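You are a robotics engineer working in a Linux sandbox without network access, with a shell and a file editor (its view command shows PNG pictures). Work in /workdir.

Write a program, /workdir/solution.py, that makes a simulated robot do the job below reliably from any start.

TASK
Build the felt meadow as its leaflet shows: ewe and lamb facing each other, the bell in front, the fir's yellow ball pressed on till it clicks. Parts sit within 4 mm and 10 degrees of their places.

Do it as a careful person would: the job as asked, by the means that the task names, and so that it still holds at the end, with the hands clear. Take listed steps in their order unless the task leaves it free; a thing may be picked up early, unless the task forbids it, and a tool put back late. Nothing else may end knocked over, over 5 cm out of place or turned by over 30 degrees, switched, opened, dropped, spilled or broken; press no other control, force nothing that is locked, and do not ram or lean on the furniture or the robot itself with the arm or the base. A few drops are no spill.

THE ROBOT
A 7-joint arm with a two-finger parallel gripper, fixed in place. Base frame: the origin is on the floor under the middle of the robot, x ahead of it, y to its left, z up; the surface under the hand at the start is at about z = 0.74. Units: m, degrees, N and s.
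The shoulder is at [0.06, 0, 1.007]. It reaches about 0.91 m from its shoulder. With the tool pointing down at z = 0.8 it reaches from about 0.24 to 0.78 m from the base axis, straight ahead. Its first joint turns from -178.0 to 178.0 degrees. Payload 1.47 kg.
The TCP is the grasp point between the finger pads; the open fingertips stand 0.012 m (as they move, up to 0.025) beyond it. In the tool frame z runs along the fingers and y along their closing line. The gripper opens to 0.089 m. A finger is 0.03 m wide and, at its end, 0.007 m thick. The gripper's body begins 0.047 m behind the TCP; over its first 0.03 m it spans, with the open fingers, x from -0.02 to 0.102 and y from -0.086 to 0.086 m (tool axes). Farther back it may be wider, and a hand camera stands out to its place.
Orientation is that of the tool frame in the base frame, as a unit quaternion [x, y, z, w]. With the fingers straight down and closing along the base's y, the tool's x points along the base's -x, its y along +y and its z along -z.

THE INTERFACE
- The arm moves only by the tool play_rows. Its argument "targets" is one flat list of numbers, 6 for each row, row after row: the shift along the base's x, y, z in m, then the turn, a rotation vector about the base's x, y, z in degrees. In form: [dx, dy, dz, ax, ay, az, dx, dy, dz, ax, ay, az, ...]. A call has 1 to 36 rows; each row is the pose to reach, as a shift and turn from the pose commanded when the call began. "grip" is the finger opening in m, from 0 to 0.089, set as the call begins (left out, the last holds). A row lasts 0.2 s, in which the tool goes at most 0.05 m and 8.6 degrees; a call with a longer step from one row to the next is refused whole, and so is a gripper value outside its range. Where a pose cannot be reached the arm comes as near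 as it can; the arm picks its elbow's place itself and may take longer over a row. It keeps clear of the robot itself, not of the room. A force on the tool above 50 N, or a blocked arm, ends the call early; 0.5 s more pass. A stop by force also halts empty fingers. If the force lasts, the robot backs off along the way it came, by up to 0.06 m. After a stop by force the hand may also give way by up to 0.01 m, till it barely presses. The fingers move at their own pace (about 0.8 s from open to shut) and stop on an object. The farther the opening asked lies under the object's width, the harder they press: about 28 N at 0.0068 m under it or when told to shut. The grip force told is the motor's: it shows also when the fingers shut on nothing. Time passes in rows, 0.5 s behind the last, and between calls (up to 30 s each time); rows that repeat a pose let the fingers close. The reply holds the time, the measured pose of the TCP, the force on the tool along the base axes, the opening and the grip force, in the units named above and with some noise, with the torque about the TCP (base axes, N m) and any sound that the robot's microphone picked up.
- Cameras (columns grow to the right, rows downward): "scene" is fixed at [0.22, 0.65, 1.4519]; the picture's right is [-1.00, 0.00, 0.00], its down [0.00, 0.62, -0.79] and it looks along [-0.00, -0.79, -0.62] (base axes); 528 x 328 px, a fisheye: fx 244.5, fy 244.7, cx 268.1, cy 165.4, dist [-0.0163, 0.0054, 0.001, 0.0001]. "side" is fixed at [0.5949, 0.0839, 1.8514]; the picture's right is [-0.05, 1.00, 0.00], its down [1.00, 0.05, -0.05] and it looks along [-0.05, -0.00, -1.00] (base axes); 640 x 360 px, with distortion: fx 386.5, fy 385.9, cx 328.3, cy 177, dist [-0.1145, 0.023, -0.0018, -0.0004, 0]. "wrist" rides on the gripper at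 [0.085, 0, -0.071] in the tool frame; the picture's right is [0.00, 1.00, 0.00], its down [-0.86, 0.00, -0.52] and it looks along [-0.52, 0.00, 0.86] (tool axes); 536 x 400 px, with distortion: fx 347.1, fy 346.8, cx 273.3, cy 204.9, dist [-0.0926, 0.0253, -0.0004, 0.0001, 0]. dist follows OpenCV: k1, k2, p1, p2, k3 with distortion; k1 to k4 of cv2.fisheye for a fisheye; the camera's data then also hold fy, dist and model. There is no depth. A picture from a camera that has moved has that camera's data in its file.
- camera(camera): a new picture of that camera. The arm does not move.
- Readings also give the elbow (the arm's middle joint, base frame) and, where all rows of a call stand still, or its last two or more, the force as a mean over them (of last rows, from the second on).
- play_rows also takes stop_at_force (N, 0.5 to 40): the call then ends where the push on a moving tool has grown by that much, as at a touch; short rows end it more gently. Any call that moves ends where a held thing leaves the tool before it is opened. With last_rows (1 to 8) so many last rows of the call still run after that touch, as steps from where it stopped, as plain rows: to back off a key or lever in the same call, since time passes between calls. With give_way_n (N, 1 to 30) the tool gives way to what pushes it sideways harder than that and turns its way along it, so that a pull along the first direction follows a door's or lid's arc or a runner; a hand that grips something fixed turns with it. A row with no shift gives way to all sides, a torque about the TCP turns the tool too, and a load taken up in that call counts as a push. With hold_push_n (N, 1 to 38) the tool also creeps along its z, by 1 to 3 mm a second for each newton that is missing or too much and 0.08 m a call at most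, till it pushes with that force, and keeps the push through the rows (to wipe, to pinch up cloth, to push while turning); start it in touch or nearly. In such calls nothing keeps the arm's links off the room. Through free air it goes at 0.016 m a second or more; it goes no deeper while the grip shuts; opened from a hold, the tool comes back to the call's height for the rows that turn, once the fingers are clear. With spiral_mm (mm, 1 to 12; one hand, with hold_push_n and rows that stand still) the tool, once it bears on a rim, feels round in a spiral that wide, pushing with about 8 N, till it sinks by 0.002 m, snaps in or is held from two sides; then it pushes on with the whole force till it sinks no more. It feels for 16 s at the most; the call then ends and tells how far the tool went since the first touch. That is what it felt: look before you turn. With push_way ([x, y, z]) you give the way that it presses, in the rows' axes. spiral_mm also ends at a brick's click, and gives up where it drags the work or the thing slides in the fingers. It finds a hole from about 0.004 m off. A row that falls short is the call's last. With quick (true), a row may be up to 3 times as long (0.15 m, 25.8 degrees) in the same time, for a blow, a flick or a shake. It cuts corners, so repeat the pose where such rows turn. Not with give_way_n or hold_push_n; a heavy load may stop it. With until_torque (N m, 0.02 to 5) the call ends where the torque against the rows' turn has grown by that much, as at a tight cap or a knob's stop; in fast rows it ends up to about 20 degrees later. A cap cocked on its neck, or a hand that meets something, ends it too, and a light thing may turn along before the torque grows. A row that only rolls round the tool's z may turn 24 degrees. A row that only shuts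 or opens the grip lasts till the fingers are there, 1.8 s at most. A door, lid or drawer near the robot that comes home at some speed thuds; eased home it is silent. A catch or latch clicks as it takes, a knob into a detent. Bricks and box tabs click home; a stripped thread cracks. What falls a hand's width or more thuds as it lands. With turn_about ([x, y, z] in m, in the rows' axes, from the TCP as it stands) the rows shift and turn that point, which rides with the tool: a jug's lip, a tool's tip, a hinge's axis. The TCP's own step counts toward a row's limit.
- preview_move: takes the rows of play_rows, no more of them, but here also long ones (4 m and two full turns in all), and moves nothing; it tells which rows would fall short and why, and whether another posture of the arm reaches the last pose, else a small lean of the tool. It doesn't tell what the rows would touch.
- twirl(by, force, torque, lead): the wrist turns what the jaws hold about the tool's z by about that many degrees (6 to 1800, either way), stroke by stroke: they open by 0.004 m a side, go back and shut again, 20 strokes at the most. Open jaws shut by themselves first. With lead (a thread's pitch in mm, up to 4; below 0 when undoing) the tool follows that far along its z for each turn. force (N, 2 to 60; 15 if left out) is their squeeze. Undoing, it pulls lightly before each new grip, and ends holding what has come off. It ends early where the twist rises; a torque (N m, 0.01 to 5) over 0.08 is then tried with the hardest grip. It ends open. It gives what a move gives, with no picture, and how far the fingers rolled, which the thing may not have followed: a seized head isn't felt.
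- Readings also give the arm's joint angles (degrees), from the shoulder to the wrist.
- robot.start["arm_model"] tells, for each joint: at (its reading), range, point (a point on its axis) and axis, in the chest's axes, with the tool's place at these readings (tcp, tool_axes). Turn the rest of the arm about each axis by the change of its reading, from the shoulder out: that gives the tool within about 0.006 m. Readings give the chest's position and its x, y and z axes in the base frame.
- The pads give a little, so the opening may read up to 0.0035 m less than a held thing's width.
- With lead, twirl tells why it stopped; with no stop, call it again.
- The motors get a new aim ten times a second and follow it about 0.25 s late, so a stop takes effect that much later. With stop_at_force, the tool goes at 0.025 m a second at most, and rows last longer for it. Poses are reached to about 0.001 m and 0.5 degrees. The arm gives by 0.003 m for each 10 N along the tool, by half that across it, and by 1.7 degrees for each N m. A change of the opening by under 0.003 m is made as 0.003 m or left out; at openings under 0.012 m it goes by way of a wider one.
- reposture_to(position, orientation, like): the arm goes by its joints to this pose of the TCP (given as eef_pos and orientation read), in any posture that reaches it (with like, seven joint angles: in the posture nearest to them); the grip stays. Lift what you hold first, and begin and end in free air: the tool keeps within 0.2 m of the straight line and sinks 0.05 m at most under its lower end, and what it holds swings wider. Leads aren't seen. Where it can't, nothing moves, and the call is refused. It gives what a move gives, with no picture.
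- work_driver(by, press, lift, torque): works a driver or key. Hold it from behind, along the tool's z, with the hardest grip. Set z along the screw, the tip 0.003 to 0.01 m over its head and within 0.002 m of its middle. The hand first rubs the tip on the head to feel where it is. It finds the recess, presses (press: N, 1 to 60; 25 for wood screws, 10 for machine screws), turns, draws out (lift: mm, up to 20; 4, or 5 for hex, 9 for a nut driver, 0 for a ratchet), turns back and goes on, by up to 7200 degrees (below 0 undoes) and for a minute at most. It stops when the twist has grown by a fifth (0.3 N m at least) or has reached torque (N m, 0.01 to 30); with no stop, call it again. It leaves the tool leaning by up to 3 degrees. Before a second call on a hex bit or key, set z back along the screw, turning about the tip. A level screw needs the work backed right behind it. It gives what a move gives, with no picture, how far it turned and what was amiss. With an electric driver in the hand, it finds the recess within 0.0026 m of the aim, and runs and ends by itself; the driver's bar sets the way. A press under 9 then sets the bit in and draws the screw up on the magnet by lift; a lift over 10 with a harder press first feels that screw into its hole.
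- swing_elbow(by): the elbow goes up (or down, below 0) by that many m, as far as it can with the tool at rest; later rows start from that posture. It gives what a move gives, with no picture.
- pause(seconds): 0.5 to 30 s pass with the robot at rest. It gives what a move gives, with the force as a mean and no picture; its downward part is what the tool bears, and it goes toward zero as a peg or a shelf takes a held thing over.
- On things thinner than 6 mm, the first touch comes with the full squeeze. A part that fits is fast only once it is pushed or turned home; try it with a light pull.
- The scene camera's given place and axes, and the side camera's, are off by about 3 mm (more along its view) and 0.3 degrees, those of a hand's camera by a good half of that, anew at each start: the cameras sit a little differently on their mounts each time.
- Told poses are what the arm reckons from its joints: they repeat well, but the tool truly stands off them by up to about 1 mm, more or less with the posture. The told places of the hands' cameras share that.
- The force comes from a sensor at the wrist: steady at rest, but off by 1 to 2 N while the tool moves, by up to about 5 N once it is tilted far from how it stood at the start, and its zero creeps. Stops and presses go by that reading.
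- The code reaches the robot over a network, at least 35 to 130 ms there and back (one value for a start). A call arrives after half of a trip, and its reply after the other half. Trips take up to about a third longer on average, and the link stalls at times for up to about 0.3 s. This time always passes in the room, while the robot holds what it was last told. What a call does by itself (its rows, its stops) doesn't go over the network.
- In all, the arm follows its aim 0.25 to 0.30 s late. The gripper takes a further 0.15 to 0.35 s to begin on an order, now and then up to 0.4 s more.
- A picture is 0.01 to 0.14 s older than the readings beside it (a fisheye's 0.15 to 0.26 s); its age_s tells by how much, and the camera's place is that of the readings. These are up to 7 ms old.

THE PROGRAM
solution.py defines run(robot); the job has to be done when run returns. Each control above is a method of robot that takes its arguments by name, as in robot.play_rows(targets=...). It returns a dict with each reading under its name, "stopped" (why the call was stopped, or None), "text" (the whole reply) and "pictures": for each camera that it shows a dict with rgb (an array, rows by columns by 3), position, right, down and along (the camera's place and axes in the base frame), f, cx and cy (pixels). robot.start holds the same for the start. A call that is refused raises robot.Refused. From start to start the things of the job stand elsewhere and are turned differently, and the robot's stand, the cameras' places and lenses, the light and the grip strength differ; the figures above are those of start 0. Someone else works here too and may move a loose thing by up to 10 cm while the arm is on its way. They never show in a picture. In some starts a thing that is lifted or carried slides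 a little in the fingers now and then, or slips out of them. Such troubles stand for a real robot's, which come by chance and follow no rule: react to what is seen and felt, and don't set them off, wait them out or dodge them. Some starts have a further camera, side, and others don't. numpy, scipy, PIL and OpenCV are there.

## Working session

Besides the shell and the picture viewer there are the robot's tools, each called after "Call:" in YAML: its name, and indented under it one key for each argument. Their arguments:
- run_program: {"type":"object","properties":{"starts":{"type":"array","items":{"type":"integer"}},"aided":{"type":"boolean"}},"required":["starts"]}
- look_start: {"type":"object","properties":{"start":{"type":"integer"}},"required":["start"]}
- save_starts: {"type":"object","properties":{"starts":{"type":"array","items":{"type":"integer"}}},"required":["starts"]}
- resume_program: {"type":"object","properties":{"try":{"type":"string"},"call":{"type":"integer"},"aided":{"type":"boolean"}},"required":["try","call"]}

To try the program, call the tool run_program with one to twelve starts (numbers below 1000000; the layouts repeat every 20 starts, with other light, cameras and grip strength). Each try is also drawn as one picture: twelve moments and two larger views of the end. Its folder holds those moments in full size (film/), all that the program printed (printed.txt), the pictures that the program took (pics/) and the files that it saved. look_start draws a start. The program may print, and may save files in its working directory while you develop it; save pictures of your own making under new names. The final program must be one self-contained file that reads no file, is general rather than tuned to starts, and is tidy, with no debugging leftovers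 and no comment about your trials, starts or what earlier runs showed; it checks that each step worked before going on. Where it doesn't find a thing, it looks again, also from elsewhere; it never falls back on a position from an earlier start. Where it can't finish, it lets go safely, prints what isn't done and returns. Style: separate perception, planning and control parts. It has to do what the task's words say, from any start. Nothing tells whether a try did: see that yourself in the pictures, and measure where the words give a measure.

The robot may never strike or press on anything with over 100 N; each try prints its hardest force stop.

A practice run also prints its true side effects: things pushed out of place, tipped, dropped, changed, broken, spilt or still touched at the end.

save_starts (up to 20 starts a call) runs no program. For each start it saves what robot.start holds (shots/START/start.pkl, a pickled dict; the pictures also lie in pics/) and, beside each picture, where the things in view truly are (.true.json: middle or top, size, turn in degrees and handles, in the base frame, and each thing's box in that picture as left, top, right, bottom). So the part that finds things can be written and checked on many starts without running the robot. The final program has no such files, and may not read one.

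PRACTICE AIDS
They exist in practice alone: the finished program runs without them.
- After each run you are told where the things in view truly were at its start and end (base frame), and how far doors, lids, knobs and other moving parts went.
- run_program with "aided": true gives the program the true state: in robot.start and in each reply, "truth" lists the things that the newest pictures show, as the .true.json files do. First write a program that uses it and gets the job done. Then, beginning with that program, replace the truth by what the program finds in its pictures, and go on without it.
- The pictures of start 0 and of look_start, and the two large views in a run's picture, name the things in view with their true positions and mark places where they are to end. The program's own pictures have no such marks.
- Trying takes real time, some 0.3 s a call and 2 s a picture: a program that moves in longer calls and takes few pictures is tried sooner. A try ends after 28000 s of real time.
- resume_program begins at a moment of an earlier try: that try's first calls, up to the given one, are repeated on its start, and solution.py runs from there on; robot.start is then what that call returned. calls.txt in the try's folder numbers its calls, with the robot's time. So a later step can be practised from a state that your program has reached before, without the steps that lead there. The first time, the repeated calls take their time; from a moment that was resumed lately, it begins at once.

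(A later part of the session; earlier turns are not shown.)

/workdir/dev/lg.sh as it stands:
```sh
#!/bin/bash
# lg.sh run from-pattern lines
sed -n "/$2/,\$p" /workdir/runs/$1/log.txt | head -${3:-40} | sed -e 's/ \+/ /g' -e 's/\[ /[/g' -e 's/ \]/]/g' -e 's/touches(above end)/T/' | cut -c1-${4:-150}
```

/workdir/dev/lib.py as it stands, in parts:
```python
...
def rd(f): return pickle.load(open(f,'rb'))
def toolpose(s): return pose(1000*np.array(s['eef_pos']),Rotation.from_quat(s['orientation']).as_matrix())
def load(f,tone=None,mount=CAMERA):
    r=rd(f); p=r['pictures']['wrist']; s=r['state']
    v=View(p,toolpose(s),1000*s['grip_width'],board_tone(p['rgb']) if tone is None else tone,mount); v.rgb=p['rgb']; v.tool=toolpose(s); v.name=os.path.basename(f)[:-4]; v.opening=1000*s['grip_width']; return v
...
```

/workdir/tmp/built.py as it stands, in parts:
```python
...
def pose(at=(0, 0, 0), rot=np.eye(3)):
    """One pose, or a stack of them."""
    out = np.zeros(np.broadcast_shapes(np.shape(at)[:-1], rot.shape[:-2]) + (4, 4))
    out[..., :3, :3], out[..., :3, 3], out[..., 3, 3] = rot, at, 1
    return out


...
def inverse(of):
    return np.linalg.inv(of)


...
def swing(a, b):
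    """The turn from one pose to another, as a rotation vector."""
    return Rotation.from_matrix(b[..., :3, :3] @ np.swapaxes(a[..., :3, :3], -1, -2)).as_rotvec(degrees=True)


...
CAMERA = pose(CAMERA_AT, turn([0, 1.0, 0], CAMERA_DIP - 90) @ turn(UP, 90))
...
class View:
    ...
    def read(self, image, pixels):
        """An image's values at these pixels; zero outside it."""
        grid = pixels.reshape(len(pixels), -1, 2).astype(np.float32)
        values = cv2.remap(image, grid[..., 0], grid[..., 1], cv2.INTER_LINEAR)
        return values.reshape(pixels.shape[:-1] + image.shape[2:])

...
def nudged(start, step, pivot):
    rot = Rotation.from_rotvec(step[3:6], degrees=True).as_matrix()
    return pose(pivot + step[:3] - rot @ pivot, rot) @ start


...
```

View /workdir/start0/pics/000_side.png

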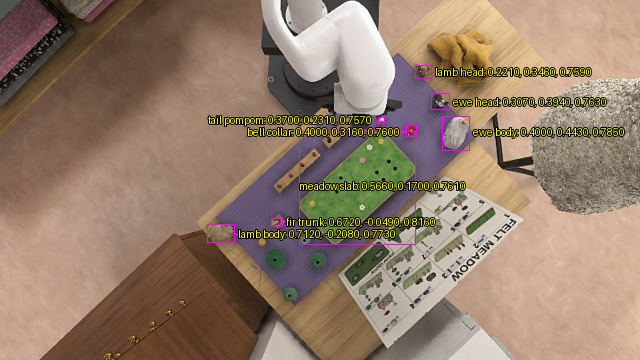

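```bash
cd /workdir && ls runs/020_start4 | head -20; ls runs/020_start4/film; dev/lg.sh 020_start4 "stock" 170 140
```

```text
calls.txt
film
film.png
log.txt
pics
printed.txt
solution.py
v001.pkl
v002.pkl
v003.pkl
v004.pkl
v005.pkl
v006.pkl
v007.pkl
v008.pkl
v009.pkl
v010.pkl
v011.pkl
v012.pkl
v013.pkl
00_0s.png
01_46s.png
02_94s.png
03_132s.png
04_184s.png
05_258s.png
06_402s.png
07_554s.png
08_683s.png
09_800s.png
10_988s.png
11_1113s.png
[26s c19] stock ewe's b [-331 124] t0; lamb's [354 -155] t0; largest [310 35] t0; large t [225 121] t0; ewe's h [-380 19] t52; lamb's [-223 
[41s c21] v10 update black leg True d[0.9 0.7 -0.] tilt1 m0.89/0.92/0.95 TRUE[1.1 0.7 0.2] tilt0
[49s c27] TAKE black leg h0 at[0. 0. 13.8] ang[-47.2 0.8 -0.4] w10.9 gf27.9
[52s c29] v11 held d[-0. -0.5 0.1] r[0.1 0.3 0.] m0.86/0.87/0.91 TRUE[0.7 0.8 -0.2] tilt1
[52s c29] v11 base d[0. 1.2 0.1] r[0. 0. 0.1] m0.76/0.92/0.73
[63s c35] insert True short0.0 T[16.0, 16.0, 4.0] ang[-41.9 0.4 -0.1] F[-0.1 -0.1 0.5]
[68s c39] v12 seated black leg [1. -2.2 0.7] m0.85/0.74/0.90 TRUE[1. 0.6 -1.6] tilt0
[70s c41] v13 update black leg True d[0.9 -0.2 -0.1] tilt1 m0.90/0.91/0.98 TRUE[1. 1.8 0.2] tilt0
[79s c48] TAKE black leg h0 at[0. 0. 13.8] ang[20. 1.2 -0.2] w10.9 gf28.2
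[82s c50] v14 held d[0.2 0.5 0.5] r[0. 0.1 -0.] m0.90/0.76/0.88 TRUE[1.3 -1. -0.7] tilt1
[82s c50] v14 base d[0.8 0.4 -0.] r[0. 0. 0.1] m0.59/0.96/0.77
[105s c64] insert True short0.0 T[16.2, 15.5, 17.1, 17.1, 16.0, 15.9, 17.2, 3.5] ang[18. 0.3 0.1] F[0.9 -0.3 0.7]
[111s c69] v15 seated black leg [0.6 -2.2 0.7] m0.82/0.90/0.97 TRUE[0.8 1.5 -1.6] tilt0
[114s c71] v16 update black leg True d[1.1 0.4 -0.1] tilt1 m0.90/0.91/0.98 TRUE[0.7 0.4 0.1] tilt0
[123s c78] TAKE black leg h0 at[0. 0. 13.8] ang[-32.5 0.9 -0.4] w10.9 gf27.6
[125s c80] v17 held d[0. -0.4 0.2] r[-0.2 0.5 0.] m0.85/0.87/0.91 TRUE[0.8 0.5 -0.5] tilt1
[125s c80] v17 base d[0.5 1. -0.] r[0. 0. 0.] m0.75/0.93/0.79
[132s c83] insert True short0.0 T[4.8] ang[-32.3 0.5 0.3] F[-0.2 0.2 0.8]
[137s c87] v18 seated black leg [0.5 -2.1 0.5] m0.84/0.70/0.87 TRUE[1.5 1.2 -1.6] tilt0
[139s c89] v19 update black leg True d[0.9 -0. -0.1] tilt1 m0.90/0.91/0.97 TRUE[0.8 1.1 0.2] tilt0
[148s c95] TAKE black leg h0 at[0. 0. 13.8] ang[19.7 1.4 -0.2] w10.9 gf27.9
[150s c97] v20 held d[0.2 0.1 0.2] r[0. 1. -0.] m0.90/0.81/0.87 TRUE[0.2 -0.5 -1.2] tilt2
[150s c97] v20 base d[1. 0.4 0.] r[0. 0. 0.] m0.70/0.95/0.77
[157s c100] insert True short0.0 T[3.7] ang[-2.2 0.8 -0.4] F[-0.1 0.4 0.5]
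[162s c104] v21 seated black leg [0.5 -2. 0.6] m0.83/0.77/0.94 TRUE[1.4 2.1 -1.6] tilt0
[164s c106] v22 update brown leg True d[0. -0.7 -0.] tilt1 m0.90/0.94/0.93 TRUE[1.5 1.5 0.2] tilt0
[173s c112] TAKE brown leg h0 at[0. 0. 16.8] ang[55.2 0.8 0.1] w9.2 gf28.1
[175s c114] v23 held d[0.1 1.1 0.4] r[-0.2 0.4 0.] m0.85/0.34/0.73 TRUE[0.8 -2. -0.5] tilt2
[175s c114] v23 base d[0.8 -0.8 -0.] r[-0. -0. 0.] m0.63/0.97/0.88
[196s c127] insert True short0.0 T[15.9, 15.9, 16.3, 16.0, 16.0, 15.8, 16.1, 3.6] ang[46.2 0.4 -0.8] F[-0.1 0. 0.7]
[202s c132] v24 seated brown leg [0.8 -2.3 0.7] m0.81/0.61/0.84 TRUE[2. 1.1 -1.6] tilt0
[204s c134] v25 update brown leg True d[1. 0.1 -0.1] tilt2 m0.90/0.93/0.93 TRUE[0.5 0.9 0.2] tilt0
[212s c140] TAKE brown leg h0 at[-4. 0. 16.8] ang[-11.1 1.6 -0.2] w9.2 gf28.0
[215s c142] v26 held d[0.4 0.1 0.4] r[0. 1. -0.] m0.90/0.37/0.70 TRUE[0.8 -1. -1.] tilt2
[215s c142] v26 base d[1.2 0.4 -0.3] r[-0. 0. 0.] m0.72/0.95/0.82
[221s c145] insert True short0.0 T[3.9] ang[-13. 1.2 -0.] F[0. 0.1 0.3]
[228s c150] v27 seated brown leg [0.6 -2.4 0.7] m0.79/0.63/0.89 TRUE[1.5 1.6 -1.6] tilt0
[230s c152] v28 update brown leg True d[0.3 -0.7 -0.1] tilt1 m0.90/0.94/0.93 TRUE[1.1 1.8 0.2] tilt0
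[238s c158] TAKE brown leg h0 at[0. 0. 16.8] ang[42.8 0.9 0.1] w9.2 gf28.4
[240s c160] v29 held d[0.5 1.4 1.7] r[-0.4 0.3 0.] m0.82/0.40/0.77 TRUE[-0.3 -1.4 0.4] tilt2
[240s c160] v29 base d[1. -0.9 0.] r[-0. -0. 0.] m0.64/0.96/0.89
[247s c164] insert True short0.0 T[16.6, 4.5] ang[41.8 0.8 -0.6] F[-0.3 0.1 0.]
[254s c169] v30 seated brown leg [0.7 -2.7 0.8] m0.80/0.68/0.88 TRUE[1.3 1.9 -1.6] tilt0
[256s c171] v31 update brown leg True d[0.7 0.4 -0.1] tilt2 m0.90/0.94/0.93 TRUE[0.6 0.8 0.2] tilt0
[264s c177] TAKE brown leg h0 at[-4. 0. 16.8] ang[-22. 1.8 0.] w9.2 gf28.5
[266s c179] v32 held d[0.1 -0.1 -0.3] r[0.1 0.8 -0.] m0.86/0.39/0.76 TRUE[-0. -0.3 -0.5] tilt2
[266s c179] v32 base d[1. 0.2 -0.1] r[-0. -0. 0.] m0.67/0.95/0.86
[276s c185] insert True short0.0 T[4.5] ang[-17.2 0.5 0.] F[-0.1 0.2 0.3]
[281s c189] v33 seated brown leg [0.6 -2.4 0.8] m0.79/0.64/0.89 TRUE[1.8 1.4 -1.6] tilt0
[284s c191] v34 update ewe's body True d[1. 0.1 0.6] tilt0 m0.97/0.96/0.89 TRUE[0.1 1.4 -0.5] tilt0 yaw-0
[288s c193] v35 update ewe's body True d[-0.4 -0.7 -0.2] tilt0 m0.97/0.95/0.76 m0.94/0.94/0.85 TRUE[0.5 2.1 -0.2] tilt0 yaw-0
[300s c199] TAKE ewe's body h0 at[0. 0. 9.2] ang[87.5 0. -0.] w52.7 gf28.1
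[302s c201] v36 held d[0.3 1.9 0.4] r[-1.8 0.2 -0.6] m0.66/0.79/0.25 TRUE[-0.6 -1.7 -0.3] tilt1 yaw-1
[302s c201] v36 base d[-0.1 -0.5 0.] r[-0. 0. -0.] m0.32/0.97/0.86
[309s c204] insert True short0.0 T[4.8] ang[90.9 -0.1 -1.5] F[-0.3 0.2 0.6]
[315s c209] v37 seated ewe's body [1.2 -0.1 0.7] m0.96/0.96/0.89 TRUE[1.2 1.4 -1.4] tilt0 yaw-1
[319s c211] v38 update lamb's body True d[0.5 -0.6 0.6] tilt0 m0.94/0.94/0.78 TRUE[1.7 1.9 -0.4] tilt0 yaw1
[323s c213] v39 update lamb's body True d[-0.8 0.9 -0.3] tilt0 m0.94/0.92/0.54 m0.96/0.97/0.85 TRUE[2.4 1. -0.1] tilt0 yaw1
[336s c222] TAKE lamb's body h0 at[0. 0. 12.8] ang[102. -0. -0.] w40.1 gf27.2
[339s c224] v40 held d[0.9 2. -1.] r[0.3 -0.1 0.3] m0.77/0.93/0.83 TRUE[-0.8 -2.4 1.] tilt0 yaw1
[339s c224] v40 base d[0.1 -0.8 0.] r[0. -0. -0.] m0.43/0.98/0.88
[348s c229] insert True short0.0 T[12.6, 5.6] ang[74.3 -0.3 -0.2] F[0. -0.2 1.]
[355s c234] v41 seated lamb's body [1.9 -0.7 1.] m0.94/0.93/0.88 TRUE[2.6 1.1 -1.5] tilt0 yaw0
[357s c236] v42 update tail pompom True d[0.9 0. 0.] tilt0 m1.00/0.95/0.96 TRUE[0.9 1.7 0.7] tilt0
[361s c238] v43 update tail pompom True d[-0.4 0.6 0.] tilt0 m1.00/0.94/0.78 m1.00/0.99/0.93 TRUE[1.3 1. 0.6] tilt0
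Trouble with the tail pompom: the grip on the tail pompom is not as planned
[375s c248] v44 update tail pompom True d[0.1 -0.8 -0.] tilt0 m1.00/0.94/0.96 TRUE[1.2 0.8 0.7] tilt0
[379s c250] v45 update tail pompom True d[-0.2 1. 0.] tilt0 m1.00/0.91/0.68 m1.00/0.99/0.93 TRUE[1.4 -0.2 0.6] tilt0
[388s c256] TAKE tail pompom h0 at[-8. 0. 20.7] ang[-67.7 0. 0.] w15.3 gf1.9
[390s c258] v46 held d[-0.3 -0.2 -0.6] r[-0. 0. 0.] m0.80/0.19/0.50 TRUE[0.2 0.1 -0.2] tilt2
Trouble with the tail pompom: the tail pompom is not in the hand as planned
[399s c263] PARKED
[402s c265] v47 update tail pompom True d[-0.1 -1.7 1.2] tilt0 m1.00/0.97/0.96 TRUE[0.9 1.1 0.7] tilt0
[404s c267] v48 update tail pompom True d[0.2 0.7 0.] tilt0 m1.00/0.95/0.83 m1.00/0.98/0.96 TRUE[0.7 0.4 0.6] tilt0
[417s c276] TAKE tail pompom h0 at[8. 0. 20.7] ang[-46. 7.5 -0.] w14.3 gf2.3
[418s c278] v49 held d[0.2 -0.5 0.5] r[-0. 0. 0.] m0.79/0.80/0.53 TRUE[0.2 0.3 -0.8] tilt1
[418s c278] v49 base d[-1.1 2.3 0.3] r[-0.2 0.6 0.1] m0.77/0.97/0.92
[426s c282] insert True short0.0 T[3.7] ang[-55.3 7.1 -0.5] F[-0.2 0.1 1.]
[431s c286] v50 seated tail pompom [1.9 0.5 0.6] m1.00/0.98/0.55 TRUE[1.2 -0.7 -0.5] tilt0
[434s c288] v51 update collar True d[0.1 1.2 0.] tilt1 m0.98/0.91/0.84 TRUE[2.7 -0.4 -0.2] tilt0 yaw0
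Trouble with the collar: the grip on the collar is not as planned
[444s c297] v52 update collar True d[-0.3 -0.1 0.] tilt1 m0.97/0.91/0.83 TRUE[2. -0.2 -0.2] tilt0 yaw0
Trouble with the collar: the grip on the collar is not as planned
[456s c307] v53 update collar True d[-0.9 0. 0.1] tilt1 m0.98/0.92/0.84 TRUE[2. -1.1 -0.3] tilt0 yaw0
Trouble with the collar: the grip on the collar is not as planned
[467s c317] v54 update collar True d[-0.1 0.3 0.] tilt1 m0.98/0.92/0.85 TRUE[2.2 -1.3 -0.3] tilt0 yaw-0
[476s c323] TAKE collar h0 at[4. -0. 20.4] ang[-56.6 0.7 0.7] w24.5 gf27.9
[478s c325] v55 held d[-0.1 -0.7 0.6] r[0. 0.4 0.5] m0.86/0.72/0.47 TRUE[-2.4 -0.6 -0.6] tilt1 yaw-21
[478s c325] v55 base d[0.1 -0.5 -0.1] r[-0. -0.4 0.7] m0.86/0.97/0.92
[549s c372] insert False short0.0 T[22.3, 22.3, 23.0, 23.0, 23.0, 23.0, 23.4, 23.4, 23.3, 23.3, 23.1, 23.1, 23.1, 23.1, 23.2, 23.1, 23.2, 23
[550s c374] v56 held d[-0.4 0.2 0.3] r[0. 0.1 -0.3] m0.87/0.73/0.48 TRUE[-1.4 -0.6 -0.8] tilt1 yaw-20
[550s c374] v56 base d[0.8 -0.6 -0.] r[-0. -0. 0.9] m0.87/0.97/0.92
[625s c424] insert False short0.0 T[22.8, 22.4, 22.8, 22.7, 21.9, 22.0, 22.9, 22.9, 23.0, 23.1, 23.0, 22.9, 22.9, 23.0, 22.9, 22.9, 22.9, 22
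[626s c426] v57 held d[-0.1 -0.2 0.4] r[-0. -0.5 0.2] m0.87/0.72/0.47 TRUE[-1.8 -0.7 -0.9] tilt1 yaw-20
[626s c426] v57 base d[-0.4 0.6 -0.1] r[0. 0. 0.6] m0.86/0.97/0.91
[700s c474] insert False short0.0 T[21.3, 21.7, 21.7, 21.8, 22.6, 22.6, 22.7, 22.7, 22.8, 22.5, 21.6, 21.5, 22.3, 22.4, 22.4, 22.4, 22.7, 22
Trouble with the collar: the collar does not go in
[709s c479] PARKED
[711s c481] v58 update collar True d[1.1 -0.2 1.9] tilt7 m1.00/0.90/0.88 TRUE[0.4 -0.5 -0.6] tilt0 yaw1
[714s c483] v59 update collar True d[-0.5 0.3 -0.7] tilt0 m1.00/0.87/0.77 m0.97/0.88/0.83 TRUE[0.9 -0.9 0.] tilt0 yaw1
[726s c492] TAKE collar h0 at[0. 0. 21.9] ang[-55.7 -0. 0.] w24.1 gf27.8
[728s c494] v60 held d[0.6 -0.6 0.9] r[0.1 -1.2 -0.] m0.84/0.81/0.68 TRUE[-1.9 1.3 -1.1] tilt0 yaw0
[728s c494] v60 base d[-0.4 0.2 -0.5] r[-0.2 -0.1 -0.3] m0.86/0.97/0.90
[738s c500] insert True short0.0 T[4.6] ang[-93.7 -1.2 0.3] F[-0.2 0.1 0.7]
[743s c504] v61 seated collar [0.9 -1.4 1.2] m0.70/0.95/0.89 TRUE[1.7 -1.1 -0.4] tilt0 yaw-0
[746s c506] v62 update ewe's head True d[1.2 -0.1 -1.9] tilt48 m0.94/0.97/0.86 TRUE[1. 0.8 -0.4] tilt48 yaw2
[750s c508] v63 update ewe's head True d[-0.9 -0.1 0.2] tilt57 m0.91/0.97/0.59 m0.96/0.97/0.67 TRUE[1.9 1. -0.6] tilt48 yaw-1
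[760s c514] TAKE ewe's head h1 at[0. -0. 18.4] ang[121.2 -17.3 15.] w43.2 gf27.3
[768s c518] PARKED
[771s c520] v64 update ewe's head True d[-2.2 0.9 -3.4] tilt0 m0.99/0.95/0.87 TRUE[0.5 0.9 0.1] tilt0 yaw1
[774s c522] v65 update ewe's head True d[-0.4 0.8 0.4] tilt0 m0.99/0.95/0.63 m1.00/0.96/0.80 TRUE[0.9 0.2 -0.3] tilt0 yaw0
[784s c528] TAKE ewe's head h0 at[-11.5 0. 15.8] ang[-18.4 0. -0.] w26.9 gf27.9
[789s c530] v66 held d[0.2 2.1 -1.1] r[-0.1 -0.5 1.9] m0.70/0.90/0.42 TRUE[-0.7 -2.1 1.2] tilt0 yaw2
[789s c530] v66 base d[0.2 -2.4 -0.4] r[0.1 -0.2 -0.3] m0.67/0.90/0.85
[796s c534] insert True short0.0 T[6.9] ang[81.9 -0.7 -0.4] F[0. 0.2 0.6]
[802s c539] v67 seated ewe's head [1.4 -0.8 2.3] m0.99/0.95/0.81 TRUE[1.8 1.9 -0.1] tilt0 yaw2
[805s c541] v68 update lamb's head True d[0.5 0.2 0.] tilt0 m0.98/0.94/0.90 TRUE[0.1 1.6 -0.6] tilt0 yaw-0
[809s c543] v69 update lamb's head True d[-0.6 0.7 -0.] tilt0 m0.98/0.91/0.61 m1.00/0.96/0.93 TRUE[0.7 0.8 -0.6] tilt0 yaw-0
[818s c549] TAKE lamb's head h0 at[11.5 0. 15.9] ang[-55. -0. 0.] w22.8 gf27.9
[824s c551] v70 held d[0.4 2.1 -0.4] r[-0.1 0.9 0.4] m0.70/0.90/0.87 TRUE[-1.2 -2.9 0.2] tilt1 yaw0
[824s c551] v70 base d[-1.5 -0.7 -0.2] r[-0.8 -0.1 0.] m0.96/0.97/0.84
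[830s c554] insert True short0.0 T[5.8] ang[80. 1.1 -0.2] F[-0.7 0. 0.7]
[836s c559] v71 seated lamb's head [1.2 -0.5 1.8] m0.97/0.90/0.85 TRUE[0.7 2.8 -1.6] tilt0 yaw-0
[839s c561] v72 update trunk True d[0.2 -0.2 -0.] tilt0 m0.89/0.89/0.89 TRUE[1.7 1.7 -0.5] tilt0
[851s c570] TAKE trunk h0 at[0. 0. 6.7] ang[21.2 0.2 -0.2] w8.2 gf28.0
[854s c572] v73 held d[0. 1.6 0.4] r[-0.3 -0.1 -0.] m0.86/0.59/0.74 TRUE[0.9 -1.8 -0.4] tilt1
[854s c572] v73 base d[1.4 -0.1 0.1] r[0. 0. -0.] m0.63/0.96/0.74
[866s c579] insert True short0.0 T[16.0, 16.1, 3.5] ang[23.5 -0.3 0.] F[-0.1 0.2 0.4]
[872s c584] v74 seated trunk [1.1 -1.9 0.7] m0.90/0.77/0.86 TRUE[1. 0.9 -2.2] tilt0
[876s c586] v75 update largest tier True d[-0.2 -0.2 0.2] tilt0 m1.00/0.98/0.87 TRUE[1.5 1.6 -0.1] tilt0
[878s c588] v76 update largest tier True d[-0. 0.1 0.1] tilt0 m1.00/0.98/0.86 m1.00/0.98/0.77 TRUE[1.5 1.5 -0.2] tilt0
[889s c595] TAKE largest tier h0 at[0. 0. 17.3] ang[41.3 0. -0.] w57.1 gf27.7
[891s c597] v77 held d[0.3 1.9 0.] r[0.3 -3.6 0.] m0.98/0.93/0.79 TRUE[0.4 -2.2 0.2] tilt1
[891s c597] v77 base d[-0.5 -2.4 -0.] r[0.8 -0.2 0.] m0.86/0.81/0.83
[903s c601] insert True short23.8 T[] ang[39.6 -2.9 0.2] F[-0.3 0.1 -0.2]
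[909s c605] v78 seated largest tier [2. 2.5 1.1] m0.90/0.97/0.92 TRUE[0.8 2.2 -0.3] tilt0
[912s c607] v79 update large tier True d[1.1 -2. 3.6] tilt2 m1.00/0.97/0.91 TRUE[0.2 3.7 -3.5] tilt0
[914s c609] v80 update large tier True d[-0.9 1.5 -3.3] tilt0 m1.00/0.97/0.80 m1.00/0.98/0.76 TRUE[1.1 2.2 -0.3] tilt0
[924s c616] TAKE large tier h0 at[0. 0. 18.8] ang[47.1 0. 0.] w49.0 gf27.4
[926s c618] v81 held d[-0.6 1.3 0.3] r[0.2 -2.8 0.] m0.98/0.90/0.75 TRUE[0. -2.2 -0.1] tilt1
[926s c618] v81 base d[0.1 0.4 0.] r[-0.2 0. -0.] m0.44/0.99/0.92
[938s c622] insert True short1.5 T[] ang[38.7 -2.3 0.3] F[-0.4 -0.1 0.1]
[943s c626] v82 seated large tier [1.1 0.7 1.2] m0.88/0.98/0.59 
[952s c628] v83 update small tier True d[-1.3 -1.7 3.5] tilt20 m1.00/0.92/0.88 
[965s c631] v84 update small tier True d[1.6 3. -4.] tilt21 m1.00/0.94/0.80 m1.00/0.98/0.88 
[984s c638] TAKE small tier h0 at[-11.5 0. 20.] ang[45.2 -31.9 -3.3] w38.8 gf27.6
[991s c642] PARKED
[996s c644] v85 update small tier True d[2. 0.2 4.1] tilt2 m1.00/0.95/0.88 
[998s c646] v86 update small tier True d[-1.4 -1.3 -4.7] tilt0 m1.00/0.96/0.79 m1.00/0.96/0.86 
[1007s c652] TAKE small tier h0 at[0. 0. 20.] ang[-24.8 0. -0.] w40.1 gf27.8
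[1009s c654] v87 held d[0. 0.4 0.9] r[0.3 0.5 -0.] m0.97/0.95/0.91 
[1009s c654] v87 base d[0.8 0.6 0.] r[-0.3 0.4 0.] m0.36/0.98/0.91
[1020s c658] insert True short0.0 T[5.1] ang[-21.1 1. -0.] F[-0.4 0.2 0.6]
[1026s c662] v88 seated small tier [0.8 1.9 1.1] m0.85/0.97/0.57 
[1028s c664] v89 update smallest tier True d[3.7 1. 4.8] tilt3 m1.00/0.92/0.88 
[1031s c666] v90 update smallest tier True d[-2.3 -1.6 -4.7] tilt0 m1.00/0.92/0.81 m1.00/0.94/0.88 
[1040s c672] TAKE smallest tier h0 at[0. 0. 20.6] ang[34.1 -0. 0.] w29.9 gf28.0
[1043s c674] v91 held d[-1.5 0.7 0.8] r[0.2 0.5 0.] m0.97/0.90/0.92 
[1043s c674] v91 base d[-0.8 -0.5 0.] r[0.2 -0.3 -0.] m0.28/0.99/0.95
[1053s c679] insert True short0.0 T[5.0] ang[-6.5 0.8 0.2] F[-0.1 0.2 1.]
[1058s c683] v92 seated smallest tier [0.6 1.4 1.4] m0.83/0.96/0.54 
[1062s c685] v93 update yellow ball True d[0.6 -0.4 -0.] tilt0 m1.00/0.96/0.98 
[1064s c687] v94 update yellow ball True d[0.2 0.2 -0.] tilt0 m1.00/0.96/0.97 m1.00/0.97/0.98 
[1072s c693] TAKE yellow ball h0 at[0. 0. 19.1] ang[-26. 0. -0.] w19.7 gf1.8
[1075s c695] v95 held d[-0.7 0.3 0.9] r[-0. 0. 0.] m0.86/0.77/0.60 
[1075s c695] v95 base d[0.7 0.3 0.] r[-0.1 0.3 -0.] m0.17/0.98/0.95
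[1084s c700] insert False short0.0 T[12.2] ang[-21.4 0.9 -0.1] F[-0.3 0. -0.3]
[1085s c702] v96 held d[-0.4 -0.1 -0.8] r[0. 0. 0.] m0.85/0.47/0.27 
[1085s c702] v96 base d[-0.1 1.2 0.] r[-0.5 -0.1 -0.] m0.17/0.98/0.97
[1091s c705] insert True short0.2 T[] ang[-21.4 1.5 0.1] F[-0.4 -0.1 2.2]
```

```bash
cd /workdir && cat tmp/b4.py; python - <<'E'
import pickle,glob
f=sorted(glob.glob('data/0/*.pkl'))[:3]
r=pickle.load(open(f[0],'rb')); print(f, r.keys()); print({k:v for k,v in r.get('state',{}).items() if k!='truth'}.keys())
E
grep -n "camera(" dev/exp.py dev/armv1.py dev/base.py; head -c 600 runs/020_start4/calls.txt
```

```text
exec(open('/workdir/dev/lib.py').read())
for run in sorted(glob.glob('/workdir/runs/020*')):
    run=os.path.basename(run); out=[]; last=None
    for f in sorted(glob.glob(f'/workdir/runs/{run}/v*.pkl')):
        r=rd(f)
        if 'sight' not in r['where']: last=None; continue
        if last: continue
        last=1; T=toolpose(r['state']); th=Thing(PARTS[r['held'][0]],T@r['held'][1])
        c=carry(th.pose,(th.part.corners.min(0)+th.part.corners.max(0))/2); L=[t for t in r['truth'] if NAMES.get(t['name']) is th.part]
        if not L: continue
        t=min(L,key=lambda t:np.linalg.norm(np.array(t['centre'])*1000-c)); d=(np.array(t['centre'])*1000-c)@T[:3,:3]
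        out.append(f"{f[-7:-4]}{th.part.name[:5]}({d[0]:.0f},{d[2]:.0f},t{t['tilt']}/{th.tilt:.0f})")
    print(run,' '.join(out))
['data/0/ball0.pkl', 'data/0/ball1.pkl', 'data/0/collar0.pkl'] dict_keys(['stopped', 'text', 'taken', 'truth', 'pictures', 'state'])
dict_keys(['stopped', 'text', 'time', 'eef_pos', 'orientation', 'force', 'wrist_torque', 'grip_width', 'gripper_force', 'joint angles', 'elbow', "joints allow a turn about the tool's z of", 'chest position', 'chest axes', 'pictures'])
dev/base.py:42:        r=s.r.camera(camera=cam); r=dict(r); r['state']=s.last
1 1.0 s play_rows
2 6.2 s play_rows
3 6.3 s camera
4 8.7 s play_rows
5 8.7 s camera
6 10.4 s play_rows
7 10.5 s camera
8 12.1 s play_rows
9 12.2 s camera
10 13.9 s play_rows
11 13.9 s camera
12 15.6 s play_rows
13 15.7 s camera
14 19.5 s play_rows
15 19.6 s camera
16 22.7 s play_rows
17 22.7 s camera
18 25.8 s play_rows
19 25.9 s camera
20 40.9 s play_rows
21 41.0 s camera
22 42.3 s play_rows
23 43.3 s play_rows
24 45.1 s play_rows
25 46.5 s play_rows
26 47.9 s play_rows
27 49.3 s play_rows
28 51.7 s play_rows
29 51.8 s camera
30 54.0 s play_rows
31 55.4 s play_rows
32 57.1 s play_rows
33 58.3
```

```bash
cd /workdir && python - <<'E'
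import pickle,glob,numpy as np
r=pickle.load(open('data/0/ball0.pkl','rb')); print(r['text'][:700]); print(r['taken']); print({k:v for k,v in r['pictures']['wrist'].items() if k!='rgb'}); print(r['state']['eef_pos'],r['state']['orientation'], r['state']['pictures'].keys())
E
sed -n 36,50p dev/base.py
python - <<'E'
exec(open('/workdir/dev/lib.py').read())
import collections
for run in ('020_start4','020_start11'):
    M=[]
    for f in sorted(glob.glob(f'/workdir/runs/{run}/v*.pkl')):
        r=rd(f); p=r['picture']; T=toolpose(r['state']); C=pose(1000*np.array(p['position']),np.array([p['right'],p['down'],p['along']]).T); m=inverse(T)@C
        M.append(np.r_[m[:3,3],swing(CAMERA,m)])
    M=np.array(M); print(run,M.mean(0),M.std(0)); print(np.abs(M-M.mean(0)).max(0))
E
```

```text
taken

{'position': array([ 0.7225, -0.1346,  1.0333]), 'right': array([ 9.746e-01, -2.239e-01,  1.000e-04]), 'down': array([-0.2213, -0.9632, -0.1528]), 'along': array([ 0.0343,  0.1488, -0.9883]), 'f': 347.1, 'cx': 273.3, 'cy': 204.9, 'fy': 346.8, 'dist': array([-0.0926,  0.0253, -0.0004,  0.0001,  0.    ]), 'model': 'radial', 'age_s': 0.019}
[0.7189, -0.1532, 0.925] [0.735, 0.586, 0.267, -0.213] dict_keys([])
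            if r['stopped']: break
        e=s.p-p; ea=(s.R*R.inv()).as_rotvec(degrees=True)
        if np.linalg.norm(e)>0.002 and not kw: print('off',e)
        s.err=np.r_[e*1000,ea]
        return r
    def shot(s,name,cam='wrist'):
        r=s.r.camera(camera=cam); r=dict(r); r['state']=s.last
        pickle.dump(r,open(f'{name}.pkl','wb'))
        return r
    def view(s,target,yaw,elev,dist):
        R=down(yaw,58.85-elev)
        along=R.apply([-0.517,0,0.856])
        return np.array(target)-along*dist-R.apply(CAM),R
    def grip(s,w):
        return s.rows([(s.p,s.R)],grip=w)
020_start4 [ 84.2   -0.18 -70.08  -0.03   0.01  -0.02] [0.7  0.93 0.27 0.05 0.06 0.05]
[1.94 1.79 1.04 0.13 0.18 0.11]
020_start11 [ 84.01  -0.2  -70.16  -0.06   0.07   0.01] [0.29 0.76 0.29 0.07 0.06 0.05]
[0.79 1.8  0.87 0.15 0.14 0.26]
```

```bash
cd /workdir && python - <<'E'
exec(open('/workdir/dev/lib.py').read())
from scipy.optimize import least_squares
for run in ('020_start4','020_start11','020_start69'):
    D=[]
    for f in sorted(glob.glob(f'/workdir/runs/{run}/v*.pkl')):
        r=rd(f); p=r['picture']; T=toolpose(r['state']); C=pose(1000*np.array(p['position']),np.array([p['right'],p['down'],p['along']]).T); D.append((T,C))
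    def res(x):
        E=nudged(np.eye(4),x[:6],np.array([500,0,900.])); M=CAMERA@nudged(np.eye(4),x[6:],np.zeros(3))
        return np.array([np.r_[(E@T@M-C)[:3,3],3*swing(E@T@M,C)] for T,C in D]).ravel()
    s=least_squares(res,np.zeros(12)); R=s.fun.reshape(-1,6)/[1,1,1,3,3,3]; print(run,s.x,R.std(0),abs(R).max(0))
E
```

```text
020_start4 [-1.3  -0.55 -0.68 -0.02 -0.    0.    0.02 -0.01 -0.11  0.01  0.02 -0.01] [0.18 0.2  0.22 0.05 0.05 0.05] [0.42 0.66 1.04 0.11 0.16 0.11]
020_start11 [-0.81 -0.81 -0.43  0.01 -0.04  0.01  0.02 -0.12  0.32  0.05  0.03  0.04] [0.19 0.22 0.23 0.05 0.05 0.05] [0.75 0.58 0.57 0.12 0.15 0.25]
020_start69 [ 0.58 -1.32 -0.33 -0.02 -0.01  0.01  0.08 -0.17  0.36  0.03  0.    0.02] [0.18 0.19 0.19 0.04 0.05 0.05] [0.37 0.47 0.6  0.11 0.09 0.14]
```

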